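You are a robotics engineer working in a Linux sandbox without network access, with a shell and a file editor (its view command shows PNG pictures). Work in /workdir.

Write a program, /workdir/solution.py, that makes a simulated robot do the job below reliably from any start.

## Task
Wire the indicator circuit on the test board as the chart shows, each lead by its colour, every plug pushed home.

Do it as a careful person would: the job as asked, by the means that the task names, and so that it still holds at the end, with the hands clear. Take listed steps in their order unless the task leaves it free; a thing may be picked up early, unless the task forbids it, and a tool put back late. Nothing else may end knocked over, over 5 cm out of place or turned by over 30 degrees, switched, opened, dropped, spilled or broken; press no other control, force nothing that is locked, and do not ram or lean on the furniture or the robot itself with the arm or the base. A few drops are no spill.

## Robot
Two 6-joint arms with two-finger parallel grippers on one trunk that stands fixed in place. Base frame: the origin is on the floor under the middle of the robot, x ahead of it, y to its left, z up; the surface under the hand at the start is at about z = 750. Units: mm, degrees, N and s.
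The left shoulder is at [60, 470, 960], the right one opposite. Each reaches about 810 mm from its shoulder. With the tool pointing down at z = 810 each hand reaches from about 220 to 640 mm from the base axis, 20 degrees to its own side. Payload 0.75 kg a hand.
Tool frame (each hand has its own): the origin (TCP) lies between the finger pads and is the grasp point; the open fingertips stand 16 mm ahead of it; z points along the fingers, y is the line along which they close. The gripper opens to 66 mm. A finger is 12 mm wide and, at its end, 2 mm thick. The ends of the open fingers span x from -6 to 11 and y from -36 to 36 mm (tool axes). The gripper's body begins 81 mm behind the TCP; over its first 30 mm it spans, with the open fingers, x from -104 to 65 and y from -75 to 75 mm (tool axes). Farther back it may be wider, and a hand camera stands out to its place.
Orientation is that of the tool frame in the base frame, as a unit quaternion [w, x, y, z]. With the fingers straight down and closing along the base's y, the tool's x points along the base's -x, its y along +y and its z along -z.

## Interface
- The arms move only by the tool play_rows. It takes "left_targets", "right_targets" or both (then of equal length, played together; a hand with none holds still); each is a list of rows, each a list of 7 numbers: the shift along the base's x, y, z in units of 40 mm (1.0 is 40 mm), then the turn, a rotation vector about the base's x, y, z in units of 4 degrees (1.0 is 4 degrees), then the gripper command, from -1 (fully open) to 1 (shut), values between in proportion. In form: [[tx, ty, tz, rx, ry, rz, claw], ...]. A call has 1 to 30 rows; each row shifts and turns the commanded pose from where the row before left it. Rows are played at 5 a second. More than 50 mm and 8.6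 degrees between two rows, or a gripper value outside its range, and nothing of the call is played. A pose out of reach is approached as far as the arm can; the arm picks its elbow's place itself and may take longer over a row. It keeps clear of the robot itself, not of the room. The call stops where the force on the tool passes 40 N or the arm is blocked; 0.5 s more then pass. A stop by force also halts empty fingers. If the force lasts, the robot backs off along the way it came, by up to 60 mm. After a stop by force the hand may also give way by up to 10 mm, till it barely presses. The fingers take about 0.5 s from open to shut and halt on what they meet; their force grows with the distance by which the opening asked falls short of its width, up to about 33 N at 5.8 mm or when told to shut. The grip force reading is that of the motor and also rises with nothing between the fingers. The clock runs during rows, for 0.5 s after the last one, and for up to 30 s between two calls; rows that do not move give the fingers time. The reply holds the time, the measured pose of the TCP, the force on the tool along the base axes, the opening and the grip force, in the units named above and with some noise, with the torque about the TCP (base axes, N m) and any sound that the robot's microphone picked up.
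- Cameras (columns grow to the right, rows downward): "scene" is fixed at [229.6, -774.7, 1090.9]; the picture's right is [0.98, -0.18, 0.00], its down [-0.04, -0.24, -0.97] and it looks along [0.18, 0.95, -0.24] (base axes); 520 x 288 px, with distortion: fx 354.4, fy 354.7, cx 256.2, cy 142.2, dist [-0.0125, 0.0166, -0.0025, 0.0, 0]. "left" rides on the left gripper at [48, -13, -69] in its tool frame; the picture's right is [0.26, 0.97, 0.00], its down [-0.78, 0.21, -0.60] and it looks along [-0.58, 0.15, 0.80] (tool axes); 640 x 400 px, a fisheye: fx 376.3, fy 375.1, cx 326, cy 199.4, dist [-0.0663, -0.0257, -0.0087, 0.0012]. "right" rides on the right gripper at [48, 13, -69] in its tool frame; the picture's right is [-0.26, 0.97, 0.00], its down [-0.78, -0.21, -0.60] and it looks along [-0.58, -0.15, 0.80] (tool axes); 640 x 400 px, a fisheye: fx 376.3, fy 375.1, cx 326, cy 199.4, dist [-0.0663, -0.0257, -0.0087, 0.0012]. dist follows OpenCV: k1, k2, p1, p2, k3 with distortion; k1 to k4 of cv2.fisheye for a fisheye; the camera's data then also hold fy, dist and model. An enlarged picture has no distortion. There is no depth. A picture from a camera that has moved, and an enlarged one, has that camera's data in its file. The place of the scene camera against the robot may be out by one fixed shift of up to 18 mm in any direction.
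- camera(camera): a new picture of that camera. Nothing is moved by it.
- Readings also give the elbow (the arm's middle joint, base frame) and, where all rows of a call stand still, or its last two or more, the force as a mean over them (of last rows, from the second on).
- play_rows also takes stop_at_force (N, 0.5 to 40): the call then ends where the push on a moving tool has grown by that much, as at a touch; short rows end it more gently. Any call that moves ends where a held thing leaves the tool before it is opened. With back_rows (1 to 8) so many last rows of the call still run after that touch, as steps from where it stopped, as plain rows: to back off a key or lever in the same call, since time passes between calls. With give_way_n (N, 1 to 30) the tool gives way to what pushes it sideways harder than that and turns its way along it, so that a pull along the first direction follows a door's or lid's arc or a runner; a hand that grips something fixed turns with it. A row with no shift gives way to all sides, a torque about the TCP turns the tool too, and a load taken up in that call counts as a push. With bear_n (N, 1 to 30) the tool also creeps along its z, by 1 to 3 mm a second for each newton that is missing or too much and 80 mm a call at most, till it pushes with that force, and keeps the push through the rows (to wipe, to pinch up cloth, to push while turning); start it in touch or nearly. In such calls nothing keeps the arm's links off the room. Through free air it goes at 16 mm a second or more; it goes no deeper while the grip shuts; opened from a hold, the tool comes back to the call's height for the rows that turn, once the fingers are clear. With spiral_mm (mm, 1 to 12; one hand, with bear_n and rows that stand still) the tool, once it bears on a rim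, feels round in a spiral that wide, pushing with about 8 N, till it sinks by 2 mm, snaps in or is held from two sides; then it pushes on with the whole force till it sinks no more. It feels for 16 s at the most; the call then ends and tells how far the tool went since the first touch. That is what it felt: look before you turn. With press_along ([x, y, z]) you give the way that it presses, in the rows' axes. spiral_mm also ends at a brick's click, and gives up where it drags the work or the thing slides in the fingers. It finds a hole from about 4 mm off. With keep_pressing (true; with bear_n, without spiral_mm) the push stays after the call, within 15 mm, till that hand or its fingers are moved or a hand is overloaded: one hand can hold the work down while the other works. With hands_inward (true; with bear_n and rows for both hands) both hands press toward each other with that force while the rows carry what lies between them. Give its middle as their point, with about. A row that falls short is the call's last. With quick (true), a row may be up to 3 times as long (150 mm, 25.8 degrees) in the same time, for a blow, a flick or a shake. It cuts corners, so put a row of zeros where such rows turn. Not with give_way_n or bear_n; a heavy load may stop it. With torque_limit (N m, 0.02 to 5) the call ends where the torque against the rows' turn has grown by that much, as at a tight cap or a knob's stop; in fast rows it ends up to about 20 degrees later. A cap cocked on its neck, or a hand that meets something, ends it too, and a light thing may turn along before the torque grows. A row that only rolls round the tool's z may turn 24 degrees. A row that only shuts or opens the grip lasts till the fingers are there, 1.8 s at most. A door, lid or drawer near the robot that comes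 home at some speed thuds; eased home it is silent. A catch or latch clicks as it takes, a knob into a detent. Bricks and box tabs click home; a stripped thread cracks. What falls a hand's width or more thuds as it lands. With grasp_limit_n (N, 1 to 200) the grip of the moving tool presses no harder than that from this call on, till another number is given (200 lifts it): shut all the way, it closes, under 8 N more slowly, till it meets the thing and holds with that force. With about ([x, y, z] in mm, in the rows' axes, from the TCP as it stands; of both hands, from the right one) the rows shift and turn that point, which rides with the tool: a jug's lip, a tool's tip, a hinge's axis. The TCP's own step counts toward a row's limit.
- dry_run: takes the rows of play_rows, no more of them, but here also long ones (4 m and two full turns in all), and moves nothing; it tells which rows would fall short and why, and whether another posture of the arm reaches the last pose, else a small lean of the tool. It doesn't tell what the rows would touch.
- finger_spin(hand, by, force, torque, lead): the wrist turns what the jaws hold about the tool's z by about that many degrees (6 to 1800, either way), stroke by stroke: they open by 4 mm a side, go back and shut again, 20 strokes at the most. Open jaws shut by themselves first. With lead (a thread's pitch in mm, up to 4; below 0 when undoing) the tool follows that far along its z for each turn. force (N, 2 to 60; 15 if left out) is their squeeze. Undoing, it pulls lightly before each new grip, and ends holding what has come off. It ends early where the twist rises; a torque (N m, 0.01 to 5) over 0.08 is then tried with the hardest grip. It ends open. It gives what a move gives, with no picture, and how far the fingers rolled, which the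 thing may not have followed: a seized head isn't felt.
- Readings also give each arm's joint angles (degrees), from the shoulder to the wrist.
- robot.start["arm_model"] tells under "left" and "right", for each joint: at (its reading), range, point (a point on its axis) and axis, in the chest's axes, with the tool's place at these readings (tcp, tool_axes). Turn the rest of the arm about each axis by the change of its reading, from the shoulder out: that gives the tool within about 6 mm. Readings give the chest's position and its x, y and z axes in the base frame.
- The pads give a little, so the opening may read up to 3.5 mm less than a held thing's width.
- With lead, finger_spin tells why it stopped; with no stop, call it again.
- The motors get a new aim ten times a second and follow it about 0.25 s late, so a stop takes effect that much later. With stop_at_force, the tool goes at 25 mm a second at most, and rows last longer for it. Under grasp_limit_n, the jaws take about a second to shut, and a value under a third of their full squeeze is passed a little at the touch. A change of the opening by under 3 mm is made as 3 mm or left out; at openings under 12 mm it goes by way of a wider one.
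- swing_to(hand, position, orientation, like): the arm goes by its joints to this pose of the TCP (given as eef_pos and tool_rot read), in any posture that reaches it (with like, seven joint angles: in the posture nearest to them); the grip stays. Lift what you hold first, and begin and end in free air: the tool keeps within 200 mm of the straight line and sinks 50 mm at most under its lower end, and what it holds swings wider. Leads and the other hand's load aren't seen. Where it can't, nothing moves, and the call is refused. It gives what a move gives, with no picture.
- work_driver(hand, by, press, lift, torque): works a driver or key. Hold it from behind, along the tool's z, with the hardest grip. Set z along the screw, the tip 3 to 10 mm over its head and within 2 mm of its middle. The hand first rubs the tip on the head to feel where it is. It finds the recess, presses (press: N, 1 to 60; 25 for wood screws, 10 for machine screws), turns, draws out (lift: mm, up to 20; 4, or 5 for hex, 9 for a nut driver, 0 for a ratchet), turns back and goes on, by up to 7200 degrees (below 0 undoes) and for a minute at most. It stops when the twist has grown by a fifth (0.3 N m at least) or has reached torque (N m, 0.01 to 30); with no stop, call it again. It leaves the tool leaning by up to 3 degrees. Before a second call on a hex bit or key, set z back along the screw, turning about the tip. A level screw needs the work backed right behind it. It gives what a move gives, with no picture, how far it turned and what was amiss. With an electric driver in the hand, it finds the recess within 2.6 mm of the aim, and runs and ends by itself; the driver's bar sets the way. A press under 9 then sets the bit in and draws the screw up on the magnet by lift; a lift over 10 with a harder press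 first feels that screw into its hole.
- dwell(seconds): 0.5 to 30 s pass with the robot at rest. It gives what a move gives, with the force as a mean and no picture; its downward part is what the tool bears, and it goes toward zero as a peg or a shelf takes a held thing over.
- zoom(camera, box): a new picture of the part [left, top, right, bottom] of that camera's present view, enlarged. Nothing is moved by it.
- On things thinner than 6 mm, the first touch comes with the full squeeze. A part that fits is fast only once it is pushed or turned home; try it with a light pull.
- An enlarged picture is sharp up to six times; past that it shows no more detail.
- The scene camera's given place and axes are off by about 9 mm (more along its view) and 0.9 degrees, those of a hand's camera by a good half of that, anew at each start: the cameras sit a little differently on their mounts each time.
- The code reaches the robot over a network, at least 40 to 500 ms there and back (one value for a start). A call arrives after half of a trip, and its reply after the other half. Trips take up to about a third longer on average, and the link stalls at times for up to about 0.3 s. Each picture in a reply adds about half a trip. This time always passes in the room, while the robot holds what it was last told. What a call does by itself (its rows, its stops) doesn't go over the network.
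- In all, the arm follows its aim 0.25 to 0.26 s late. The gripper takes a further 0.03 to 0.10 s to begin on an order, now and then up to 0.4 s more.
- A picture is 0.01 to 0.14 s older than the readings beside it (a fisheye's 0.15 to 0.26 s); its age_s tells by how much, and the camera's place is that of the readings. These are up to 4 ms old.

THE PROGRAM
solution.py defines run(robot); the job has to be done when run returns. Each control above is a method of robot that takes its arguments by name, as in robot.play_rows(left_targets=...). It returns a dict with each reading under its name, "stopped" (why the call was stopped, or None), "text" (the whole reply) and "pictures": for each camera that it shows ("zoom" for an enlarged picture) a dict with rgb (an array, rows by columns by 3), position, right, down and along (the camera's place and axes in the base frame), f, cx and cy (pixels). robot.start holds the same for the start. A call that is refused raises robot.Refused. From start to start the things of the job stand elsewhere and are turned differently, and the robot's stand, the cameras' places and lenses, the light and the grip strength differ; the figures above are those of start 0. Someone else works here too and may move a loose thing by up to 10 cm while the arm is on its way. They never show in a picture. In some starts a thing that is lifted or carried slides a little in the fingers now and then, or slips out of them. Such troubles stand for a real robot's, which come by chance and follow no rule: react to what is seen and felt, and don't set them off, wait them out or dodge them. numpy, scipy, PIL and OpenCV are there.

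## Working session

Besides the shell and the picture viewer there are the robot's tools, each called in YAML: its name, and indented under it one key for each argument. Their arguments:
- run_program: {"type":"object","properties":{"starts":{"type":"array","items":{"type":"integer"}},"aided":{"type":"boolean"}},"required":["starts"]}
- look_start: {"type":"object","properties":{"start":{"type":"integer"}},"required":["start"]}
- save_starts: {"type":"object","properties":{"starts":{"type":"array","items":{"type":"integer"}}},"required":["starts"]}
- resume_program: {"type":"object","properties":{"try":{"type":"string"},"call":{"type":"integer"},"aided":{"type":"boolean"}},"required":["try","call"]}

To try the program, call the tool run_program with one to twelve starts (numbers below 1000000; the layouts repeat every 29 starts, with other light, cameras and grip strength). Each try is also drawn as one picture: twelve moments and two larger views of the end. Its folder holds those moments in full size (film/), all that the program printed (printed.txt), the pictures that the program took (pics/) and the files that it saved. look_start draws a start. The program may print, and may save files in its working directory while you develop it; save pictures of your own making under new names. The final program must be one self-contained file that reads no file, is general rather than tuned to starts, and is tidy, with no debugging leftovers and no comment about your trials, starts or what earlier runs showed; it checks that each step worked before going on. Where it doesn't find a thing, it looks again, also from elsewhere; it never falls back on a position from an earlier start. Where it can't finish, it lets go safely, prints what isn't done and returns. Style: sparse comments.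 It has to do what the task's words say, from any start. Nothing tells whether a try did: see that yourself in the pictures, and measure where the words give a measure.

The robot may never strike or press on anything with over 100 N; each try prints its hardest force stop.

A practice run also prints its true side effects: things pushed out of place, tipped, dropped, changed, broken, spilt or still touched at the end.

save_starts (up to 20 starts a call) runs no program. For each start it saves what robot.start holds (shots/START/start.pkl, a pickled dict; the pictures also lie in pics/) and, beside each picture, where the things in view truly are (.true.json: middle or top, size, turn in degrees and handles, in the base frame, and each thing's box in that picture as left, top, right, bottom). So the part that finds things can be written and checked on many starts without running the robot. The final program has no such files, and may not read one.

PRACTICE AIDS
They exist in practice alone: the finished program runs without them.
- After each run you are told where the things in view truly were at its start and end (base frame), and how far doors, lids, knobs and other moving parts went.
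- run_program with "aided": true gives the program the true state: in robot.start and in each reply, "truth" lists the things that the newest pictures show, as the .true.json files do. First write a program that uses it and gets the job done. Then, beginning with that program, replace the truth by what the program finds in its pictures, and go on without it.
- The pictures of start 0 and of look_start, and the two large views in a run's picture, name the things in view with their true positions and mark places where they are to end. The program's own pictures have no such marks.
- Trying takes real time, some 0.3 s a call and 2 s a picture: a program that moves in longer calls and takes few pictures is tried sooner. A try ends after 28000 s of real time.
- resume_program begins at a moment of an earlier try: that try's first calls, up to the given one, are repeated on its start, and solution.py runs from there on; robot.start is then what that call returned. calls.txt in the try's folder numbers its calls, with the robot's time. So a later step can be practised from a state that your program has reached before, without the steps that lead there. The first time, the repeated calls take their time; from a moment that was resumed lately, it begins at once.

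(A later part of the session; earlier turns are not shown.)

```bash
cd /workdir && cat src/g_sight.py
```

```text
from f_rig import *

# ---------------------------------------------------------------- looking round

# Chart: the terminals' dots in the board's frame.
DOTS = SOCKETS * [1, 100 / 112, 1] + [182.5, 0, 156]
# A direction in the camera's frame that the fingers leave free.
CLEAR_GAZE = unit([0.0, -0.3, 1.0])
WIDE, NARROW = 66.0, 23.0
# A plug whose barrel is this near to its socket is home; short of the last tight stretch it stands 4 mm proud.
HOME = 1.6


class Unfinished(Exception):
    """A step failed in a way that calls for another look or another way."""


def search_board(views, guess, reach, yaws, heights, taken=(), count=4):
    fits = [Sighting(views, T, [10, 3], [8, 5, 3, 2, 1.5], taken)
            for T in board_candidates(views[0], guess, reach, yaws, heights, count)]
    return max(fits, key=lambda sighting: sighting.merit, default=None)


def sight_board(arm, views, spread=(4, 1.5)):
    """Fits the board near where it is believed to be and learns from it; None if it doesn't show well."""
    rig = arm.rig
    sighting = Sighting(views, rig.board(), spread, [7, 5, 3, 2, 1.5, 1.2], list(rig.seated))
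    if sighting.matched < 0.7 * sighting.expected:
        other = search_board(views, rig.board(), (22, 22), (-4, 0, 4), (-12, -6, 0, 6, 12), list(rig.seated), 2)
        if other is not None and other.merit > sighting.merit:
            sighting = other
    if not (sighting.sound and rig.learn(arm, arm.joints(), sighting)):
        return None
    for view in views:
        arm.locate(view)
    return sighting


def gazing(arm, target, distance, R, gaze=CLEAR_GAZE):
    """The tool frame of orientation R from which the camera has a target along a gaze of its own."""
    return frame(R, target - R @ apply(arm.mount, gaze * distance))


def feasible(arm, poses, width=WIDE, margin=3.0, room=20.0):
    return min(map(arm.margin, poses)) > margin and arm.rig.clearance(poses, width) > room


def view_board(arm, guess, turned=0.0):
    """Takes the hand to where its camera has the row of modules in view."""
    for aside in np.arange(70, 260, 30):
        target = apply(guess, [0, -aside * arm.side, 0])
        T = gazing(arm, target, 330, attitude(heading(guess[:3, 0]) + turned * arm.side, 4))
        if arm.margin(T) > 3:
            break
    arm.travel(T)
    return arm.picture()


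def find_board(rig):
    """Finds the board with each hand's camera, and each camera's place on its hand."""
    firsts = {arm: (View(rig.robot.start["pictures"][arm.name]), arm.width(), arm.pose()) for arm in rig.arms}
    for arm in rig.arms:
        arm.park()
    known = False
    for arm in rig.arms:
        first, width, pose = firsts[arm]
        views = [(first, width), (arm.picture(), arm.width())]
        mount = fit_mount(views, arm.mount)[0]
        first.pose, first.hidden = pose @ mount, finger_mask(first, mount, width)
        if not known:
            rough = search_board([first], rig.board(), (130, 190), range(-15, 16, 3), (-10, 2, 14, 26))
            if rough is not None and rough.sound:
                T = first.pose @ rough.frame
                rig.state[[0, 1, 3]] = T[0, 3], T[1, 3], heading(T[:3, 0])
        for shift, turned in ((0, 0), (-40, 15), (40, -10), (0, 30)):
            view = view_board(arm, shifted(rig.board(), [shift, 0, 0]), turned)
            views.append((view, arm.width()))
            arm.mount = fit_mount(views, mount)[0]
            reach = (44, 50) if known else (90, 150)
            sighting = search_board([arm.locate(view)], rig.board(), reach, range(-12, 13, 3), (-20, -8, 4, 16, 28), count=5)
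            if sighting is not None and sighting.sound and rig.learn(arm, arm.joints(), sighting):
                break
        else:
            raise Unfinished("the test board was not found")
        known = True
        arm.park()


def read_chart(rig):
    """The pair of sockets for each colour, from the coloured dots at the chart's terminals."""
    votes = np.zeros((len(DOTS), len(COLOURS)))
    patch = np.array([[0.3 * z, y, z] for y in np.arange(-12, 12.1) for z in np.arange(-14, 12.1)])
    for turned, lean in ((8, 46), (20, 54), (0, 40)):
        for arm in rig.arms:
            for aside in np.arange(80, 260, 30):
                target = apply(rig.board(), [0, -aside * arm.side, 0])
                T = frame(attitude(turned * arm.side, lean), target + [-75, 0, 125])
                if feasible(arm, [T]):
                    break
            arm.travel(T)
            view = arm.look()
            sight_board(arm, [view])
            rgb, px = balanced(view), view.pixels(apply(rig.board(), DOTS[:, None] + patch))
            for k, colour in enumerate(COLOURS):
                votes[:, k] += np.sum(sample(colour_mask(rgb, colour), px) * view.shows(px), 1)
            arm.park()
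        ranked = np.sort(votes, 1)
        pairs = {colour: np.flatnonzero(votes.argmax(1) == k).tolist() for k, colour in enumerate(COLOURS)}
        if all(len(pair) == 2 for pair in pairs.values()) and np.all(ranked[:, -1] > 2 * ranked[:, -2] + 25):
            return pairs
    raise Unfinished("the chart could not be read")


def overlook(arm, target, azimuths, distance=290.0):
    """A reachable pose from which the camera looks straight down on a place; None if there is none."""
    for azimuth in azimuths:
        T = gazing(arm, target, distance, attitude(azimuth, 22, 180))
        if feasible(arm, [T]):
            return T
    return None


def use(rig, arm):
    """Clears the other arm out of this one's way."""
    for other in rig.arms:
        if other is not arm and not other.parked():
            other.park()


def loose_plugs(rig, view, colour):
    def likely(point):
        x, y, _ = rig.from_board(point)
        return point[2] < TABLE + 110 and not (x > 112 and abs(y) < 250)

    def seated(plug):
        sight = unit(plug.centre - view.pose[:3, 3])
        return any(np.linalg.norm(np.cross(rig.socket(i) + FACE * UP - plug.centre, sight)) < 15
                   for i, other in rig.seated.items() if other == colour)

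    return [plug for plug in find_plugs(view, colour, likely)
            if TABLE - 25 < plug.centre[2] < TABLE + 110 and not seated(plug)]


def crossings(rig, view):
    """Pairs (lower, upper) of leads that cross on the table: the upper one cuts the lower one in pieces."""
    T = inverse(rig.board()) @ view.pose
    rays = view.rays(np.stack(np.meshgrid(*map(np.arange, view.size)), -1)[::4, ::4]) @ T[:3, :3].T
    x = T[0, 3] + rays[..., 0] * (TABLE - SOCKET_HEIGHT - T[2, 3]) / np.minimum(rays[..., 2], -0.05)
    table = cv2.resize(np.uint8((x > -300) & (x < -40)), view.size.tolist()) * (view.hidden < 0.5)
    rgb = balanced(view)
    masks = {colour: colour_mask(rgb, colour) * table for colour in COLOURS}
    for lower, mask in masks.items():
        _, labels, stats, _ = cv2.connectedComponentsWithStats(mask)
        for upper in set(COLOURS) - {lower}:
            near = cv2.dilate(cv2.morphologyEx(masks[upper], cv2.MORPH_OPEN, disc(3)), disc(7))
            if sum(k > 0 and stats[k, cv2.CC_STAT_AREA] > 40 for k in np.unique(labels * near)) > 1:
                yield lower, upper


def merged(plugs):
    """The surest of each cluster of finds."""
    kept = []
    for plug in sorted(plugs, key=lambda plug: -plug.quality):
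        if all(np.linalg.norm((plug.centre - other.centre)[:2]) > 30 for other in kept):
            kept.append(plug)
    return kept


def survey(rig, wanted, hints=()):
    """Looks down on the hinted places, then along the table, till it has so many loose plugs of each colour."""
    def row(x, first, azimuths):
        return [(rig.on_table(x, y), azimuths) for y in np.arange(first, 401, 100)]

    found = {colour: [] for colour in wanted}
    hinted = [(np.array([min(x, rig.state[0] - 120), y, TABLE]), (90, 60, 120, 30, 0)) for x, y, _ in hints]
    for stops in (hinted + row(-150, -300, (90, 60, 120)), row(-70, -250, (60, 30, 0)), row(-230, -250, (120, 90, 150))):
        for target, azimuths in stops:
            for arm in sorted(rig.arms, key=lambda arm: (arm.parked(), arm.side * target[1])):
                T = overlook(arm, target, np.multiply(azimuths, arm.side))
                if T is not None and arm.side * target[1] < 200:
                    break
            else:
                continue
            use(rig, arm)
            arm.open_to(WIDE)
            arm.travel(T)
            view = arm.look()
            sight_board(arm, [view])
            rig.crossings.update(crossings(rig, view))
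            found = {colour: merged(plugs + loose_plugs(rig, view, colour)) for colour, plugs in found.items()}
            if all(sum(plug.quality > 0.8 for plug in found[colour]) >= count for colour, count in wanted.items()):
                break
        if all(len(found[colour]) >= count for colour, count in wanted.items()):
            break
    return {colour: found[colour][:count] for colour, count in wanted.items()}


def take_bearings(arm, box):
    """Reckons the hand from a look at the board; gives an enlarged view and whether the board showed."""
    rig = arm.rig
    views = [arm.look(), arm.look(box)]
    sighting = sight_board(arm, views)
    SEEN[0] = sighting  #D
    if sighting is not None:
        arm.trim = inverse(arm.placed(arm.joints())) @ rig.board() @ inverse(arm.mount @ sighting.frame)
    return arm.locate(views[1]), sighting is not None


def box_round(arm, point, size):
    """The part of the hand camera's view that is so many mm wide round a place."""
    x = apply(inverse(arm.pose() @ arm.mount), point)
    half = float(np.clip(0.5 * size * arm.lens.focal[0] / np.linalg.norm(x), 60, 150))
    middle = np.clip(arm.lens.project(x), half, arm.lens.size - half)
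    return [*(middle - half), *(middle + half)]


def standing_gap(view, colour, socket):
    """How far the plug in a socket is from home; None if no plug of that colour shows there."""
    plug = fit_standing(view, colour, socket)
    log('stands', DBG['n'], colour, (plug.at(FACE) - socket).round(1), round(plug.quality, 2), tp(colour, socket))  #D
    return plug.at(FACE)[2] - socket[2] if plug.quality > 0.5 else None


def inspect_socket(rig, index, colour):
    """The gap of the plug in a socket, from as many sides as it takes to see it home; None if it is empty."""
    target, gaps = rig.socket(index) + 12 * UP, []
    for turned, lean in ((10, 40), (-15, 46), (35, 34)):
        for arm in sorted(rig.arms, key=lambda arm: arm.side * target[1]):
            T = gazing(arm, target, 190, attitude(rig.state[3] + turned * arm.side, lean))
            if feasible(arm, [T]):
                use(rig, arm)
                arm.open_to(WIDE)
                arm.travel(T)
                view, sighted = take_bearings(arm, box_round(arm, target, 110))
                gap = standing_gap(view, colour, rig.socket(index))
                if gap is not None and sighted and gap < HOME:
                    return gap
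                gaps += [] if gap is None else [gap]
                break
    return float(np.median(gaps)) if gaps else None
```

```bash
cd /workdir && cat src/b_fit.py src/d_plug.py
```

```text
from a_geom import *


# ---------------------------------------------------------------- outline fitting

def outline_in(view, points, tangents, outward):
    """Pixels and outward picture normals of an outline given in the camera's frame."""
    px, ahead, out = view.project(np.stack([points, points + 0.05 * tangents, points + 0.05 * outward]))
    normal = unit((ahead - px)[:, ::-1] * [1, -1])
    normal *= np.where(np.sum(normal * (out - px), 1) < 0, -1.0, 1.0)[:, None]
    return px, normal


def find_edges(image, px, normal, reach, signed):
    """Offset along each normal of the likeliest edge (brighter inside where signed), and its strength."""
    step = 0.5 if reach < 10 else 1.0
    span = 2 if reach < 20 else 3
    count = int(np.ceil(reach / step)) + 1
    s = np.arange(-count - span, count + span + 1) * step
    grid = px[:, None] + s[None, :, None] * normal[:, None]
    side = normal[:, None, ::-1] * [1, -1]
    profile = (sample(image, grid - side) + sample(image, grid) + sample(image, grid + side)) / 3
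    drop = profile[:, :-2 * span] - profile[:, 2 * span:]
    if drop.ndim == 3:
        drop = np.linalg.norm(drop, axis=2)
    elif not signed:
        drop = np.abs(drop)
    s = s[span:-span]
    left, mid, right = drop[:, :-2], drop[:, 1:-1], drop[:, 2:]
    merit = np.where((mid >= left) & (mid > right), mid * np.exp(-0.7 * (s[1:-1] / reach) ** 2), 0.0)
    best = merit.argmax(1)
    rows = np.arange(len(px))
    a, b, c = left[rows, best], mid[rows, best], right[rows, best]
    offset = s[1:-1][best] + step * np.clip(0.5 * (a - c) / np.minimum(a - 2 * b + c, -1e-6), -0.5, 0.5)
    return offset, np.where(merit[rows, best] > 0, b, 0.0)


class Trace:
    """One outline to be matched in one picture; shape(x) gives points, tangents, outward directions, weights."""

    def __init__(self, view, image, shape, contrast, signed=True, scale=1.0, hidden=None):
        self.view, self.image, self.shape = view, image, shape
        self.contrast, self.signed, self.scale, self.hidden = contrast, signed, scale, hidden

    def measure(self, x, reach):
        points, tangents, outward, weight = self.shape(x)
        self.px, self.normal = outline_in(self.view, points, tangents, outward)
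        self.seen = weight * (self.view.inside(self.px, 3) & (points[:, 2] > 5))
        if self.hidden is not None:
            self.seen = self.seen * (sample(self.hidden, self.px[None])[0] < 0.5)
        self.offset, strength = find_edges(self.image, self.px, self.normal, max(reach * self.scale, 1.5), self.signed)
        self.weight = self.seen * np.clip(1.5 * strength / self.contrast - 0.5, 0, 1)

    def moved(self, x):
        return np.sum((self.view.project(self.shape(x)[0]) - self.px) * self.normal, 1)

    def step(self, x, gap):
        """Mean drop of the image across the outline."""
        points, tangents, outward, weight = self.shape(x)
        px, normal = outline_in(self.view, points, tangents, outward)
        inner, outer = sample(self.image, np.stack([px - gap * self.scale * normal, px + gap * self.scale * normal]))
        return float(np.mean(weight * self.view.inside(px) * np.clip((inner - outer) / self.contrast, -3, 3)))

    def matched(self, tolerance=1.2):
        return self.weight * (np.abs(self.offset) < tolerance * max(self.scale, 1.0))

    def share(self, tolerance=1.2):
        return float(self.matched(tolerance).sum() / max(self.seen.sum(), 1e-6))


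def fit(traces, x, spread, reaches, prior=None):
    """Robust least squares of outlines on picture edges; x is held to the prior within spread."""
    x = np.array(x, float)
    prior = x.copy() if prior is None else np.asarray(prior, float)
    stiffness = np.diag(1.0 / np.square(spread))
    information = stiffness
    for reach in reaches:
        for trace in traces:
            trace.measure(x, reach)
        J = np.concatenate([np.stack([t.moved(x + 0.02 * e) for e in np.eye(len(x))], 1) / (0.02 * t.scale)
                            for t in traces])
        offset = np.concatenate([t.offset / t.scale for t in traces])
        weight = np.concatenate([t.weight for t in traces])
        change = np.zeros(len(x))
        for tolerance in np.maximum(reach * np.array([0.6, 0.4, 0.25, 0.18, 0.18]), 0.3):
            w = weight / (1 + ((offset - J @ change) / tolerance) ** 2) ** 2 / (1.5 * tolerance) ** 2
            information = J.T @ (J * w[:, None]) + stiffness
            change = np.linalg.solve(information, J.T @ (w * offset) + stiffness @ (prior - x))
        x += change
    for trace in traces:
        trace.measure(x, 2.0)
    return x, information


def nudged(T, x, about=(0.0, 0.0, 0.0)):
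    """Frame T shifted by x[:3] and turned by x[3:6] about one of its own points."""
    pivot = apply(T, about)
    R = turn(x[3:6])
    return frame(R @ T[:3, :3], R @ (T[:3, 3] - pivot) + pivot + x[:3])
from c_board import *

# ---------------------------------------------------------------- the plugs

COLOURS = ("red", "yellow", "green", "blue")
RADIUS, PIN_RADIUS = 6.04, 1.66
# Along the plug's axis from the middle of its barrel, the pin ahead.
TAIL, BACK, FACE, TIP = -23.3, -13.15, 13.0, 26.85


def balanced(view):
    """The picture with its colour cast taken out."""
    rgb = blur(view.rgb, 0.7)
    few = rgb[::4, ::4].reshape(-1, 3)
    top = few.max(1)
    pale = few[(few.min(1) > 0.6 * top) & (top > 0.5 * np.percentile(top, 95)) & (top < 250)]
    if len(pale) < 100:
        return rgb
    cast = np.median(pale / pale.mean(1, keepdims=True), 0)
    return rgb / cast.astype(np.float32)


def tint(rgb, colour):
    """How strongly each pixel shows a lead's colour, in grey levels."""
    r, g, b = np.moveaxis(rgb, -1, 0)
    if colour == "red":
        value = r - np.maximum(g, b) - 1.5 * np.maximum(g - b, 0)
    elif colour == "yellow":
        value = np.minimum(r, g) - b - np.maximum(np.maximum(r - g, 0.9 * g - r), 0)
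    elif colour == "green":
        value = g - 0.5 * (np.maximum(r, b) + r) - 2 * np.maximum(b - 0.85 * g, 0)
    else:
        value = b - 0.5 * (np.maximum(r, g) + r) - 2 * np.maximum(g - 0.8 * b, 0)
    return np.maximum(value, 0).astype(np.float32)


def colour_mask(rgb, colour, share=0.2):
    value = tint(rgb, colour)
    return ((value > share * rgb.max(-1)) & (value > 12)).astype(np.uint8)


def disc(size):
    return cv2.getStructuringElement(cv2.MORPH_ELLIPSE, (int(size) | 1, int(size) | 1))


def other_leads(rgb, colour, margin):
    """Where leads of the other colours show."""
    others = np.max([colour_mask(rgb, other, 0.3) for other in COLOURS if other != colour], 0)
    return cv2.dilate(cv2.morphologyEx(others, cv2.MORPH_OPEN, disc(2)), disc(2 * margin))


def whole_mask(rgb, colour, crossing, mm):
    """What has a colour, with highlights and crossing leads bridged; mm is a millimetre in pixels."""
    mask = colour_mask(rgb, colour)
    mask |= colour_mask(rgb, colour, 0.1) & cv2.dilate(mask, disc(12 * mm)) & (rgb.max(-1) > 190)
    bridged = cv2.morphologyEx(mask, cv2.MORPH_CLOSE, disc(11 * mm)) & crossing
    return cv2.morphologyEx(mask | bridged, cv2.MORPH_CLOSE, disc(max(3 * mm, 3)))


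class Plug:
    def __init__(self, centre, axis, quality=0.0):
        self.centre, self.axis, self.quality = np.asarray(centre, float), unit(axis), quality

    def at(self, along):
        return self.centre + np.multiply.outer(along, self.axis)

    def moved(self, T):
        return Plug(apply(T, self.centre), T[:3, :3] @ self.axis, self.quality)

    def varied(self, basis, x):
        """Shifted by x[:3] and tipped by x[3:5] degrees toward the last two axes of a basis."""
        return Plug(self.centre + basis @ x[:3], self.axis + basis[:, 1:] @ np.radians(x[3:5]))

    def basis(self, up):
        aside = unit(np.cross(up, self.axis))
        return np.stack([self.axis, aside, np.cross(self.axis, aside)], 1)


class Silhouette:
    """Pieces of the outline of a plug that is given in the camera's frame."""

    def __init__(self, plug):
        self.plug = plug
        across = (plug.centre @ plug.axis) * plug.axis - plug.centre
        self.distance = np.linalg.norm(across)
        self.toward = across / self.distance
        self.aside = np.cross(plug.axis, self.toward)

    def flanks(self, along, radius, weight=1.0):
        along, radius, weight = (np.tile(v, 2) for v in np.broadcast_arrays(along, radius, weight))
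        side = np.repeat([1.0, -1.0], len(along) // 2)[:, None]
        cos = np.minimum(radius[:, None] / self.distance, 0.99)
        normal = cos * self.toward + side * np.sqrt(1 - cos ** 2) * self.aside
        return self.plug.at(along) + radius[:, None] * normal, np.tile(self.plug.axis, (len(side), 1)), normal, weight

    def rim(self, along, radius, across, weight=1.0):
        ahead = np.sign(along) * self.plug.axis
        u = np.concatenate([across, np.negative(across)])[:, None]
        depth = np.sqrt(1 - u ** 2) * np.sign(self.plug.at(along) @ ahead)
        points = self.plug.at(along) + radius * (u * self.aside + depth * self.toward)
        return points, np.tile(self.aside, (len(u), 1)), np.tile(ahead, (len(u), 1)), np.full(len(u), weight)

    def body(self, gripped=1.0, front=1.0):
        along = np.linspace(-11.6, 12.1, 12)
        return joined(self.flanks(along, RADIUS, np.where(np.abs(along) < 9, gripped, 1.0)),
                      self.rim(FACE, RADIUS, np.linspace(0.4, 0.8, 5), front),
                      self.rim(BACK, RADIUS, np.linspace(0.72, 0.84, 3)),
                      self.flanks(np.linspace(-15.8, -22.3, 5), np.linspace(3.54, 2.8, 5)))

    def pin(self):
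        return joined(self.flanks(np.linspace(16.5, 24.5, 8), PIN_RADIUS), self.rim(TIP - 0.2, 0.8, [0.15, 0.45]))


def joined(*parts):
    return [np.concatenate(part) for part in zip(*parts)]


def fineness(view, plug):
    return float(np.clip(view.focal[0] / np.linalg.norm(plug.centre) / 3.0, 1.0, 4.0))


def fit_lying(view, value, hidden, guess, up):
    """Refines a loose plug, given in the camera's frame, on the tint of its colour."""
    basis = guess.basis(up)
    level = max(np.percentile(sample(value, view.project(guess.at(np.linspace(-12, 12, 25)))[None]), 70), 12.0)
    body = Trace(view, value, lambda x: Silhouette(guess.varied(basis, x)).body(), 0.2 * level,
                 scale=fineness(view, guess), hidden=hidden)
    reaches = np.array([6, 4, 2.5, 2]) * np.clip(view.focal[0] / np.linalg.norm(guess.centre) / 2, 1, [1.8, 1.5, 1, 1])
    plug = guess.varied(basis, fit([body], np.zeros(5), [8, 8, 8, 25, 10], reaches)[0])
    ends = sample(value, view.project(plug.at(np.array([[-16.0, -19, -22], [19, 22, 25]])))) > 0.4 * level
    plug.quality = body.matched(1.0).sum() / max(body.seen.sum(), 0.65 * len(body.seen))
    plug.quality *= 0.7 + 0.3 * (ends[0].mean() - ends[1].mean())
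    return plug


def find_plugs(view, colour, likely):
    """The loose plugs of one colour in a picture, in the base frame, surest first."""
    pose, rgb = view.pose, balanced(view)
    mm = view.focal[0] / max(pose[2, 3] - TABLE, 90)
    value, crossing = tint(rgb, colour), other_leads(rgb, colour, 1 + 0.4 * mm)
    mask = whole_mask(rgb, colour, crossing, mm) * (view.hidden < 0.5)
    depth, hidden = cv2.distanceTransform(mask, cv2.DIST_L2, 5), np.maximum(view.hidden, crossing)
    up = pose[2, :3]

    def on_table(px):
        rays = view.rays(px)
        return rays * np.clip((TABLE + RADIUS - pose[2, 3]) / np.minimum(rays @ up, -0.05), 60, 900)[..., None]

    found, done = [], np.zeros(mask.shape, bool)
    peaks = np.argwhere((depth >= cv2.dilate(depth, np.ones((7, 7)))) & (depth > 2.5))[:, ::-1]
    for u, v in sorted(peaks.tolist(), key=lambda p: -depth[p[1], p[0]]):
        if done[v, u]:
            continue
        point = on_table(np.array([u, v], float))
        nearer = RADIUS * view.focal[0] / np.linalg.norm(point) / depth[v, u]
        if not 0.45 < nearer < 1.8 or not likely(apply(pose, point * min(1.0, 1.1 * nearer))):
            continue
        labels = cv2.connectedComponents((depth > 0.72 * depth[v, u]).astype(np.uint8))[1]
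        blob = labels == labels[v, u]
        done |= blob
        spots = on_table(np.argwhere(blob)[:, ::-1].astype(float))
        if len(spots) < 5:
            continue
        middle = spots.mean(0)
        axis = np.linalg.svd(spots - middle, full_matrices=False)[2][0]
        best = max((fit_lying(view, value, hidden, Plug(middle * share + way * axis, way * axis), up)
                    for share in {1.0, min(1.0, round(1.1 * nearer, 1))} for way in (1, -1)),
                   key=lambda plug: plug.quality).moved(pose)
        if best.quality > 0.55 and all(np.linalg.norm(best.centre - other.centre) > 10 for other in found):
            found.append(best)
    return sorted(found, key=lambda plug: -plug.quality)


class CloseUp:
    """A near view in which to refine a plug of one colour; to_camera is from the frame the plug is given in."""

    def __init__(self, view, to_camera, colour, guess, gripped=1.0, bare=True):
        self.view, self.to_camera, self.gripped, self.bare = view, to_camera, gripped, bare
        rgb = balanced(view)
        self.scale = fineness(view, guess.moved(to_camera))
        self.purity = blur(tint(rgb, colour) / (rgb.max(2) + 15), 0.5 * self.scale)
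        self.shade = np.log(rgb + 20)
        self.hidden = (other_leads(rgb, colour, 1.5 * self.scale) * (gripped == 1)).astype(np.float32)

    def refine(self, guess, up, spread, tries):
        basis, spread = guess.basis(up), np.array(spread, float)

        def outline(x):
            return Silhouette(guess.varied(basis, x).moved(self.to_camera))

        body = Trace(self.view, self.purity, lambda x: outline(x).body(self.gripped, 1.0 if self.bare else 0.3), 0.08,
                     scale=self.scale, hidden=self.hidden)
        pin = Trace(self.view, self.shade, lambda x: outline(x).pin(), 0.2, scale=self.scale, hidden=self.hidden)
        x = max(tries, key=lambda x: body.step(x, 2.5) - 0.02 * np.sum(np.square(x / spread)))
        x, _ = fit([body], x, spread, [4, 3, 2], np.zeros(5))
        x, _ = fit([body, pin] if self.bare else [body], x, spread, [2, 1.5, 1.2], np.zeros(5))
        plug = guess.varied(basis, x)
        plug.quality, plug.merit = body.share(1.0), np.mean([body.share(limit) for limit in (0.25, 0.4, 0.6, 1.0)])
        return plug

    def deepen(self, plug, up, spread):
        """The best of the fits that start nearer and farther along the line of sight, which one view tells worst."""
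        sight = unit(plug.centre - inverse(self.to_camera)[:3, 3])
        tries = variations((-0.75, 0, 0.75), (-0.4, 0, 0.4))
        fits = [self.refine(Plug(plug.centre + by * sight, plug.axis), up, spread, tries) for by in (-3, 0, 3, 6)]
        return self.refine(max(fits, key=lambda fitted: fitted.merit), up, spread, [np.zeros(5)])


def variations(along, aside, tipped=(0,)):
    return [np.array([a, b, 0, 0, c]) for a in along for b in aside for c in tipped]


def fit_held(view, mount, colour, guess, anchored=False, bare=True):
    """The plug between the fingers, in the tool frame; an anchored one may only have slid along its axis."""
    normal = unit(np.cross([0.0, 1.0, 0.0], guess.axis))
    near = CloseUp(view, inverse(mount), colour, guess, 0.3, bare)
    if anchored:
        return near.refine(guess, normal, [4, 0.8, 0.15, 2, 0.4], variations(np.arange(-8, 4.1, 0.75), (-0.7, 0, 0.7)))
    spread = [8, 0.8, 2.5, 2, 12]
    tries = variations(np.arange(-15, 15.1, 0.75), (-0.7, 0, 0.7), range(-24, 25, 12))
    return near.deepen(near.refine(guess, normal, spread, tries), normal, spread)


def fit_loose(view, colour, guess):
    """The plug that lies near a guess."""
    near = CloseUp(view, inverse(view.pose), colour, guess)
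    tries = variations(np.arange(-7, 7.1), np.arange(-6, 6.1))
    for along, angle in ((0, 0), (0, 18), (0, -18), (-12, 0), (12, 0), (-12, 18), (-12, -18)):
        plug = near.refine(Plug(guess.at(along), rot_z(angle) @ guess.axis), UP, [8, 8, 4, 12, 8], tries)
        if plug.quality > 0.65:
            break
    return plug


def fit_standing(view, colour, socket):
    """The plug that stands in a socket."""
    guess, toward = Plug(socket + FACE * UP, -UP), unit((view.pose[:3, 3] - socket) * [1, 1, 0])
    near = CloseUp(view, inverse(view.pose), colour, guess, bare=False)
    return near.refine(guess, toward, [8, 2, 0.5, 3, 1], variations(np.arange(-13, 2.1), np.arange(-2, 2.1)))
```

```bash
cd /workdir && cat src/c_board.py dev/dbg.py dev/build.py dev/lg.sh dev/replay.py dev/v.py; ls dev
```

```text
from b_fit import *

# ---------------------------------------------------------------- the fingers in the hand camera

# Outline of the +y finger near its end in the tool frame, y counted from its pad.
FINGER_EDGE = np.array([[14.4, 15.9, -14], [8.6, 1.8, 16], [8.6, -0.2, 16], [-1.4, -0.2, 16], [-12.1, 3.0, -14]])
FINGER_ROOT = np.array([[26, 1, -37], [24, 22, -38], [25, 1, -56], [22, 27, -56], [-24, 6, -44], [-24, 25, -50]])


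def finger_outline(width):
    points, tangents, outward = [], [], []
    for side in (1, -1):
        corners = (FINGER_EDGE + [0, width / 2, 0]) * [1, side, 1]
        for i, count, out in ((0, 16, (1, side, 0)), (2, 6, (0, -side, 0)), (3, 16, (0, -side, 0))):
            edge = corners[i + 1] - corners[i]
            points.append(corners[i] + (np.arange(count)[:, None] + 0.5) / count * edge)
            tangents.append(np.tile(unit(edge), (count, 1)))
            outward.append(np.tile(out, (count, 1)))
    return [np.concatenate(part).astype(float) for part in (points, tangents, outward)]


def finger_mask(view, mount, width, margin=4):
    """Where the fingers hide the scene; mount is the camera's frame in the tool frame."""
    mask = np.zeros(view.rgb.shape[:2], np.uint8)
    corners = np.concatenate([FINGER_EDGE, FINGER_ROOT]) + [0, width / 2, 0]
    share = np.linspace(0, 1, 5)[:, None, None, None]
    body = (share * corners[:, None] + (1 - share) * corners[None]).reshape(-1, 3)
    for side in (1, -1):
        px = view.project(apply(inverse(mount), body * [1, side, 1]))
        cv2.fillConvexPoly(mask, cv2.convexHull(np.clip(px, -8000, 8000).astype(np.int32)), 1)
    size = 2 * int(margin * view.scale) + 1
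    return cv2.dilate(mask, np.ones((size, size), np.uint8)).astype(np.float32)


def fit_mount(views, mount):
    """The camera's true frame in the tool frame, from the fingers' outlines in (view, opening) pairs."""
    traces = []
    for view, width in views:
        points, tangents, outward = finger_outline(width)

        def shape(x, points=points, tangents=tangents, outward=outward):
            T = inverse(shifted(mount, mount[:3, :3] @ x))
            return apply(T, points), tangents @ T[:3, :3].T, outward @ T[:3, :3].T, np.ones(len(points))

        dark = -np.log(blur(view.rgb.max(2), 0.8) + 25)
        traces.append(Trace(view, dark, shape, 0.25, scale=view.scale))
    grid = np.stack(np.meshgrid(np.arange(-11, 11.1), np.arange(-11, 11.1), np.arange(-18, 18.1, 2)), -1).reshape(-1, 3)
    merit = np.zeros(len(grid))
    for trace in traces:
        points, tangents, outward, _ = (part[::2] for part in trace.shape(np.zeros(3)))
        normal = outline_in(trace.view, points, tangents, outward)[1] * 4 * trace.scale
        px = trace.view.project(points - grid[:, None])
        merit += np.clip(sample(trace.image, px - normal) - sample(trace.image, px + normal), -0.5, 0.5).mean(1)
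    x, _ = fit(traces, grid[merit.argmax()], [8, 8, 12], [5, 3, 2, 1.5])
    return shifted(mount, mount[:3, :3] @ x), min(trace.share() for trace in traces)


# ---------------------------------------------------------------- the test board

# Board frame: origin amid the row of sockets on the white tops, x toward the chart, y to the left.
TOP_WIDTH, TOP_DEPTH, TOP_PLATE, PITCH, PAIR, RING = 94.6, 56.6, 1.2, 112.0, 48.0, 6.6
SOCKET_HEIGHT = 793.0
MODULES = np.array([1.5, 0.5, -0.5, -1.5]) * PITCH
SOCKETS = np.array([[0.0, y + side * PAIR / 2, 0.0] for y in MODULES for side in (1, -1)])


def board_outline():
    points, outward, ring = [], [], []
    for y in MODULES:
        for normal, half, other, count in (((1, 0, 0), TOP_DEPTH, TOP_WIDTH, 22), ((0, 1, 0), TOP_WIDTH, TOP_DEPTH, 14)):
            for n in (np.array(normal, float), -np.array(normal, float)):
                along = np.linspace(-1, 1, count)[:, None] * (other / 2 - 3) * np.cross(UP, n)
                points.append([0, y, 0] + n * half / 2 + along)
                outward.append(np.tile(n, (count, 1)))
                ring += [-1] * count
    angles = np.linspace(0, 2 * np.pi, 24, endpoint=False)
    radial = np.stack([np.cos(angles), np.sin(angles), 0 * angles], 1)
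    for index, socket in enumerate(SOCKETS):
        points.append(socket + RING * radial + 0.25 * UP)
        outward.append(-radial)
        ring += [index] * len(angles)
    return np.concatenate(points), np.concatenate(outward), np.array(ring)


BOARD_POINTS, BOARD_OUTWARD, BOARD_RING = board_outline()


def board_shape(T, taken=()):
    """The white tops' rims and the free sockets' rings, for the board at T in the camera's frame."""
    facing = np.sum((inverse(T)[:3, 3] - BOARD_POINTS) * BOARD_OUTWARD, 1) > 0
    points = BOARD_POINTS - np.outer(facing & (BOARD_RING < 0), TOP_PLATE * UP)
    R = T[:3, :3]
    return apply(T, points), np.cross(UP, BOARD_OUTWARD) @ R.T, BOARD_OUTWARD @ R.T, 1.0 - np.isin(BOARD_RING, taken)


def board_pattern(yaw, cell):
    x, y = np.meshgrid(np.arange(-110, 110.1, cell), np.arange(-230, 230.1, cell), indexing="ij")
    u, v = (np.stack([x, y, 0 * x], -1) @ rot_z(yaw))[..., :2].transpose(2, 0, 1)
    v = np.abs(v[..., None] - MODULES).min(-1)
    depth = np.minimum(TOP_DEPTH / 2 - np.abs(u), TOP_WIDTH / 2 - v)
    ring = np.hypot(u, v - PAIR / 2)
    lettered = ((u < -10) & (v < 25) & (depth > 2)) | ((u > 10) & (np.abs(v - PAIR / 2) < 11))
    white = (depth > 0) & ~lettered & (ring > RING)
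    dark = ((depth < 0) & (depth > -9)) * 1.0 + (ring < RING) * 3.0
    return (white / white.sum() - dark / dark.sum()).astype(np.float32)


def board_candidates(view, guess, reach, yaws, heights, count):
    """Coarse matches of the board's pattern round a guess of its frame, best first."""
    cell = 2.0
    x, y = np.meshgrid(np.arange(-110 - reach[0], 110.1 + reach[0], cell),
                       np.arange(-230 - reach[1], 230.1 + reach[1], cell), indexing="ij")
    white = blur(view.rgb.min(2), 1.2 * view.scale)
    patterns = [board_pattern(yaw, cell) for yaw in yaws]
    found = []
    for z in heights:
        px = view.pixels(apply(guess, np.stack([x, y, z + 0 * x], -1)))
        seen = view.shows(px)
        if seen.sum() < 200:
            continue
        plan = sample(white, px)
        level = np.percentile(plan[seen], 90)
        plan = (np.clip((plan / (level + 1) - 0.6) / 0.25, -1, 1) * seen).astype(np.float32)
        for yaw, pattern in zip(yaws, patterns):
            merit = cv2.matchTemplate(plan, pattern, cv2.TM_CCORR)
            for i, j in np.argwhere(merit == cv2.dilate(merit, np.ones((15, 15)))):
                found.append((merit[i, j], i * cell - reach[0], j * cell - reach[1], z, yaw))
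    chosen = []
    for _, *place, yaw in sorted(found, reverse=True):
        if all(np.hypot(place[0] - other[0], place[1] - other[1]) > 12 for other, _ in chosen):
            chosen.append((place, yaw))
        if len(chosen) == count:
            break
    return [guess @ frame(rot_z(yaw), place) for place, yaw in chosen]


class Sighting:
    """The board's frame in the camera's, fitted to views from one place; taken sockets show no ring."""

    def __init__(self, views, guess, spread, reaches, taken=()):
        T = inverse(views[0].pose) @ guess
        self.pivot = SOCKETS[unit(apply(T, SOCKETS))[:, 2].argmax()]
        self.traces = []
        for view in views:
            white = blur(view.rgb.min(2), 0.7)
            self.traces.append(Trace(view, white, lambda x: board_shape(nudged(T, x, self.pivot), taken),
                                     0.15 * np.percentile(white, 95), scale=view.scale, hidden=view.hidden))
        x, self.information = fit(self.traces, np.zeros(6), np.repeat(spread, 3), reaches)
        self.frame = nudged(T, x, self.pivot)
        self.matched = sum(trace.matched().sum() for trace in self.traces)
        self.expected = sum(trace.seen.sum() for trace in self.traces)
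        self.merit = self.matched - 0.45 * self.expected
        self.sound = self.matched > 45 and self.merit > 0
import pickle, time
np.set_printoptions(precision=2, suppress=True, linewidth=200)
DBG = dict(n=0, truth=None)
_locate = Arm.locate
def _pic(self, box=None):
    robot = self.rig.robot
    r = robot.camera(camera=self.name) if box is None else robot.zoom(camera=self.name, box=[int(v) for v in box])
    p = r["pictures"][self.name if box is None else "zoom"]
    v = View(p); DBG['n'] += 1; v.n = DBG['n']; DBG['truth'] = r.get('truth')
    d = dict(p); d['rgb'] = cv2.imencode('.png', np.asarray(p['rgb']), [cv2.IMWRITE_PNG_COMPRESSION, 1])[1]; d.update(truth=r.get('truth'), arm=self.name, mount=self.mount, pose=self.pose(), width=self.width(), state=self.rig.state.copy(),
                          seated=dict(self.rig.seated), load=None if self.load is None else (self.load.centre, self.load.axis), read=self.read())
    pickle.dump(d, open('v%03d.pkl' % v.n, 'wb'))
    return v
Arm.picture = _pic
def tp(colour, near=None):
    th = DBG['truth']
    if th is None: return None
    th = th['things'] if isinstance(th, dict) else th
    P = [(np.array(t['centre']), t['tilt']) for t in th if t['name'] == colour + ' plug']
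    return P if near is None or not P else min(P, key=lambda p: np.linalg.norm(p[0] - near))
LENS = {}; CAP = 1150
class Counted:
    def __init__(s, r, n=0): s.r, s.n, s.start, s.Refused, s.rig, s.ctx = r, n, r.start, r.Refused, None, {}
    def __getattr__(s, name):
        f = getattr(s.r, name)
        def call(**k):
            if s.n == CAP: s.n += 1; log('!! cap'); raise s.Refused('cap')
            out = f(**k); s.n += 1
            if s.rig is not None and name == 'play_rows':
                g = s.rig
                s.ctx[s.n] = dict(state=g.state.copy(), doubt=g.doubt.astype(np.float32), seated=dict(g.seated), n=DBG['n'],
                    arms=[dict(lens=LENS[a.name], name=a.name, side=a.side, errors=a.errors, mount=a.mount, command=a.command, grip=a.grip, drift=a.drift.copy(), push=a.push, trim=a.trim,
                               load=None if a.load is None else (a.load.centre, a.load.axis)) for a in g.arms])
            return out
        return call
    def save(s): pickle.dump(s.ctx, open('ctx.pkl', 'wb'))
def begin(robot):
    if 'CTX' not in globals():
        robot = Counted(robot); robot.rig = Rig(robot)
        for k in ('left', 'right'): LENS[k] = {a: b for a, b in robot.start['pictures'][k].items() if a != 'rgb'}
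        return robot.rig
    import base64
    n, c = pickle.loads(base64.b64decode(CTX)); robot = Counted(robot, n)
    g = robot.rig = Rig.__new__(Rig); g.robot, g.reply, g.crossings, g.state, g.doubt, g.seated, g.arms = robot, robot.start, set(), c['state'], c['doubt'].astype(float), c['seated'], []
    DBG['n'] = c['n']
    for d in c['arms']:
        a = Arm.__new__(Arm); a.__dict__.update(d); a.rig = g; LENS[a.name] = d['lens']; a.lens = View(dict(d['lens'], rgb=np.zeros((400, 640, 3), np.uint8))); a.load = d['load'] and Plug(*d['load']); g.arms.append(a)
    return g
LOG = []; SEEN = [None]; CAL = []
def log(*a, end='\n'):
    LOG.append(' '.join(map(str, a)) + end)
def sound(rig):
    return [l for l in rig.reply['text'].split('\n') if 'sound' in l.lower() or 'click' in l.lower()] or ''
def report(arm, colour, load):
    s = SEEN[0]; p = load.moved(arm.pose()); o = arm.rig.socket(DBG['i']); t = tp(colour, p.centre)
    if t and s: CAL.append((colour, arm.name, DBG['i'], DBG['n'], p.centre - o, p.axis, t[0], t[1], load.centre, load.axis, load is arm.load))
    log(DBG['n'], f'c{arm.rig.robot.n}', 'tip', (p.at(TIP) - o).round(1), 'mid', (p.centre - o)[:2].round(1), 'load', load.centre.round(1), round(angle_between(load.axis, UP), 1), round(load.quality, 2),
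        s and f'{s.matched:.0f}/{s.expected:.0f}', t and (t[0].astype(int).tolist(), t[1]))
def finish(rig):
    rig.robot.save(); open('log.txt', 'w').write(''.join(LOG)); pickle.dump(CAL, open('cal.pkl', 'wb'))
    print('seated', len(rig.seated), 'troubles', sum(l[:2] == '!!' for l in LOG), 'relays', sum(l[:6] == '== put' for l in LOG), 'lifts', sum(l[:7] == '== lift' for l in LOG), 'rakes', sum(l[:7] == '== rake' for l in LOG), 'regrips', sum(l[:9] == '== regrip' for l in LOG), 'calls', rig.robot.n)
import sys,glob,re
# build.py final | build.py [extra files]
final=sys.argv[1:]==['final']
out=[]
for f in sorted(glob.glob('/workdir/src/?_*.py')):
    t=re.sub(r'^from [a-z]_\w+ import \*\n+','',open(f).read(),flags=re.M)
    if final: t=re.sub(r'^.*#D\n','',t,flags=re.M)
    out.append(t.strip('\n'))
if not final:
    for f in ['/workdir/dev/dbg.py']+sys.argv[1:]: out.append(open(f).read().strip('\n'))
open('/workdir/solution.py','w').write('\n\n\n'.join(out)+'\n')
compile(open('/workdir/solution.py').read(),'s','exec')
#!/bin/bash
r=$(printf %03d $1); shift
for s in "$@"; do echo "--- $s"; grep -E '^(==|!!|plugs)' /workdir/runs/${r}_start$s/log.txt | sed -E 's/ \(the readings.*one//; s/; the commanded pose.*one//; s/\.0([],])/\1/g; s/the force on the tool passed its limit/force/' | cut -c1-150; done
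from util import *; from i_job import *
def rig_at(run,call):
    C=pickle.load(open(rundir(run)+'/ctx.pkl','rb')); c=C[call]
    g=Rig.__new__(Rig); g.state,g.doubt,g.seated,g.arms=c['state'],c['doubt'],c['seated'],[]
    for d in c['arms']:
        a=Arm.__new__(Arm); a.__dict__.update(d); a.rig=g; a.load=d['load'] and Plug(*d['load']); a.read=(lambda a=a:a.command); a.width=lambda:66.; g.arms.append(a)
    return g,C
# v.py RUN n1 n2 ... : montage of saved views (gamma lifted)
from util import *
run=rundir(sys.argv[1]); ims=[]
args=sys.argv[2:]; cols=3
if args[0].startswith('c'): cols=int(args[0][1:]); args=args[1:]
for n in args:
    d=loadpic(f'{run}/v{int(n):03d}.pkl'); im=big(np.uint8((d['rgb']/255.)**.7*255))
    if im.shape[0]>400: im=cv2.resize(im,None,fx=400/im.shape[0],fy=400/im.shape[0],interpolation=cv2.INTER_AREA)
    cv2.putText(im,n,(4,18),0,.6,(0,255,255),2); ims.append(im)
cv2.imwrite('/workdir/view/a.png',mont(ims,cols))
D.pkl
D2.pkl
L.pkl
R.pkl
T0.pkl
an7.py
build.py
cal1.py
cal2.py
cal3.py
cal4.py
cal5.py
cal6.py
cal7.py
cal8.py
cal9.py
calib_board.py
calib_finger.py
calib_finger2.py
calx.py
cap.py
ctx.py
ctx_.py
dbg.py
e1.py
e10.py
e11.py
e2.py
e3.py
e4.py
e5.py
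e6.py
e7.py
e7lib.py
e8.py
e9.py
env.py
evf.pkl
evf.py
evh.pkl
evh.py
hyst.py
lay.py
layouts.py
lg.sh
m.py
mont.py
plan.py
plot.py
quad.py
reach.py
replay.py
sil.py
stiff.py
stiff2.py
sub.py
t1.py
t2.py
t_board0.py
t_held0.py
t_held1.py
t_plug0.py
t_r.py
t_r2.py
t_sight.py
util.py
v.py
x1.py
x2.py
x3.py
x4.py
x5.py
x6.py
x7.py
x8.py
x9.py
xarm.py
xlib.py
```

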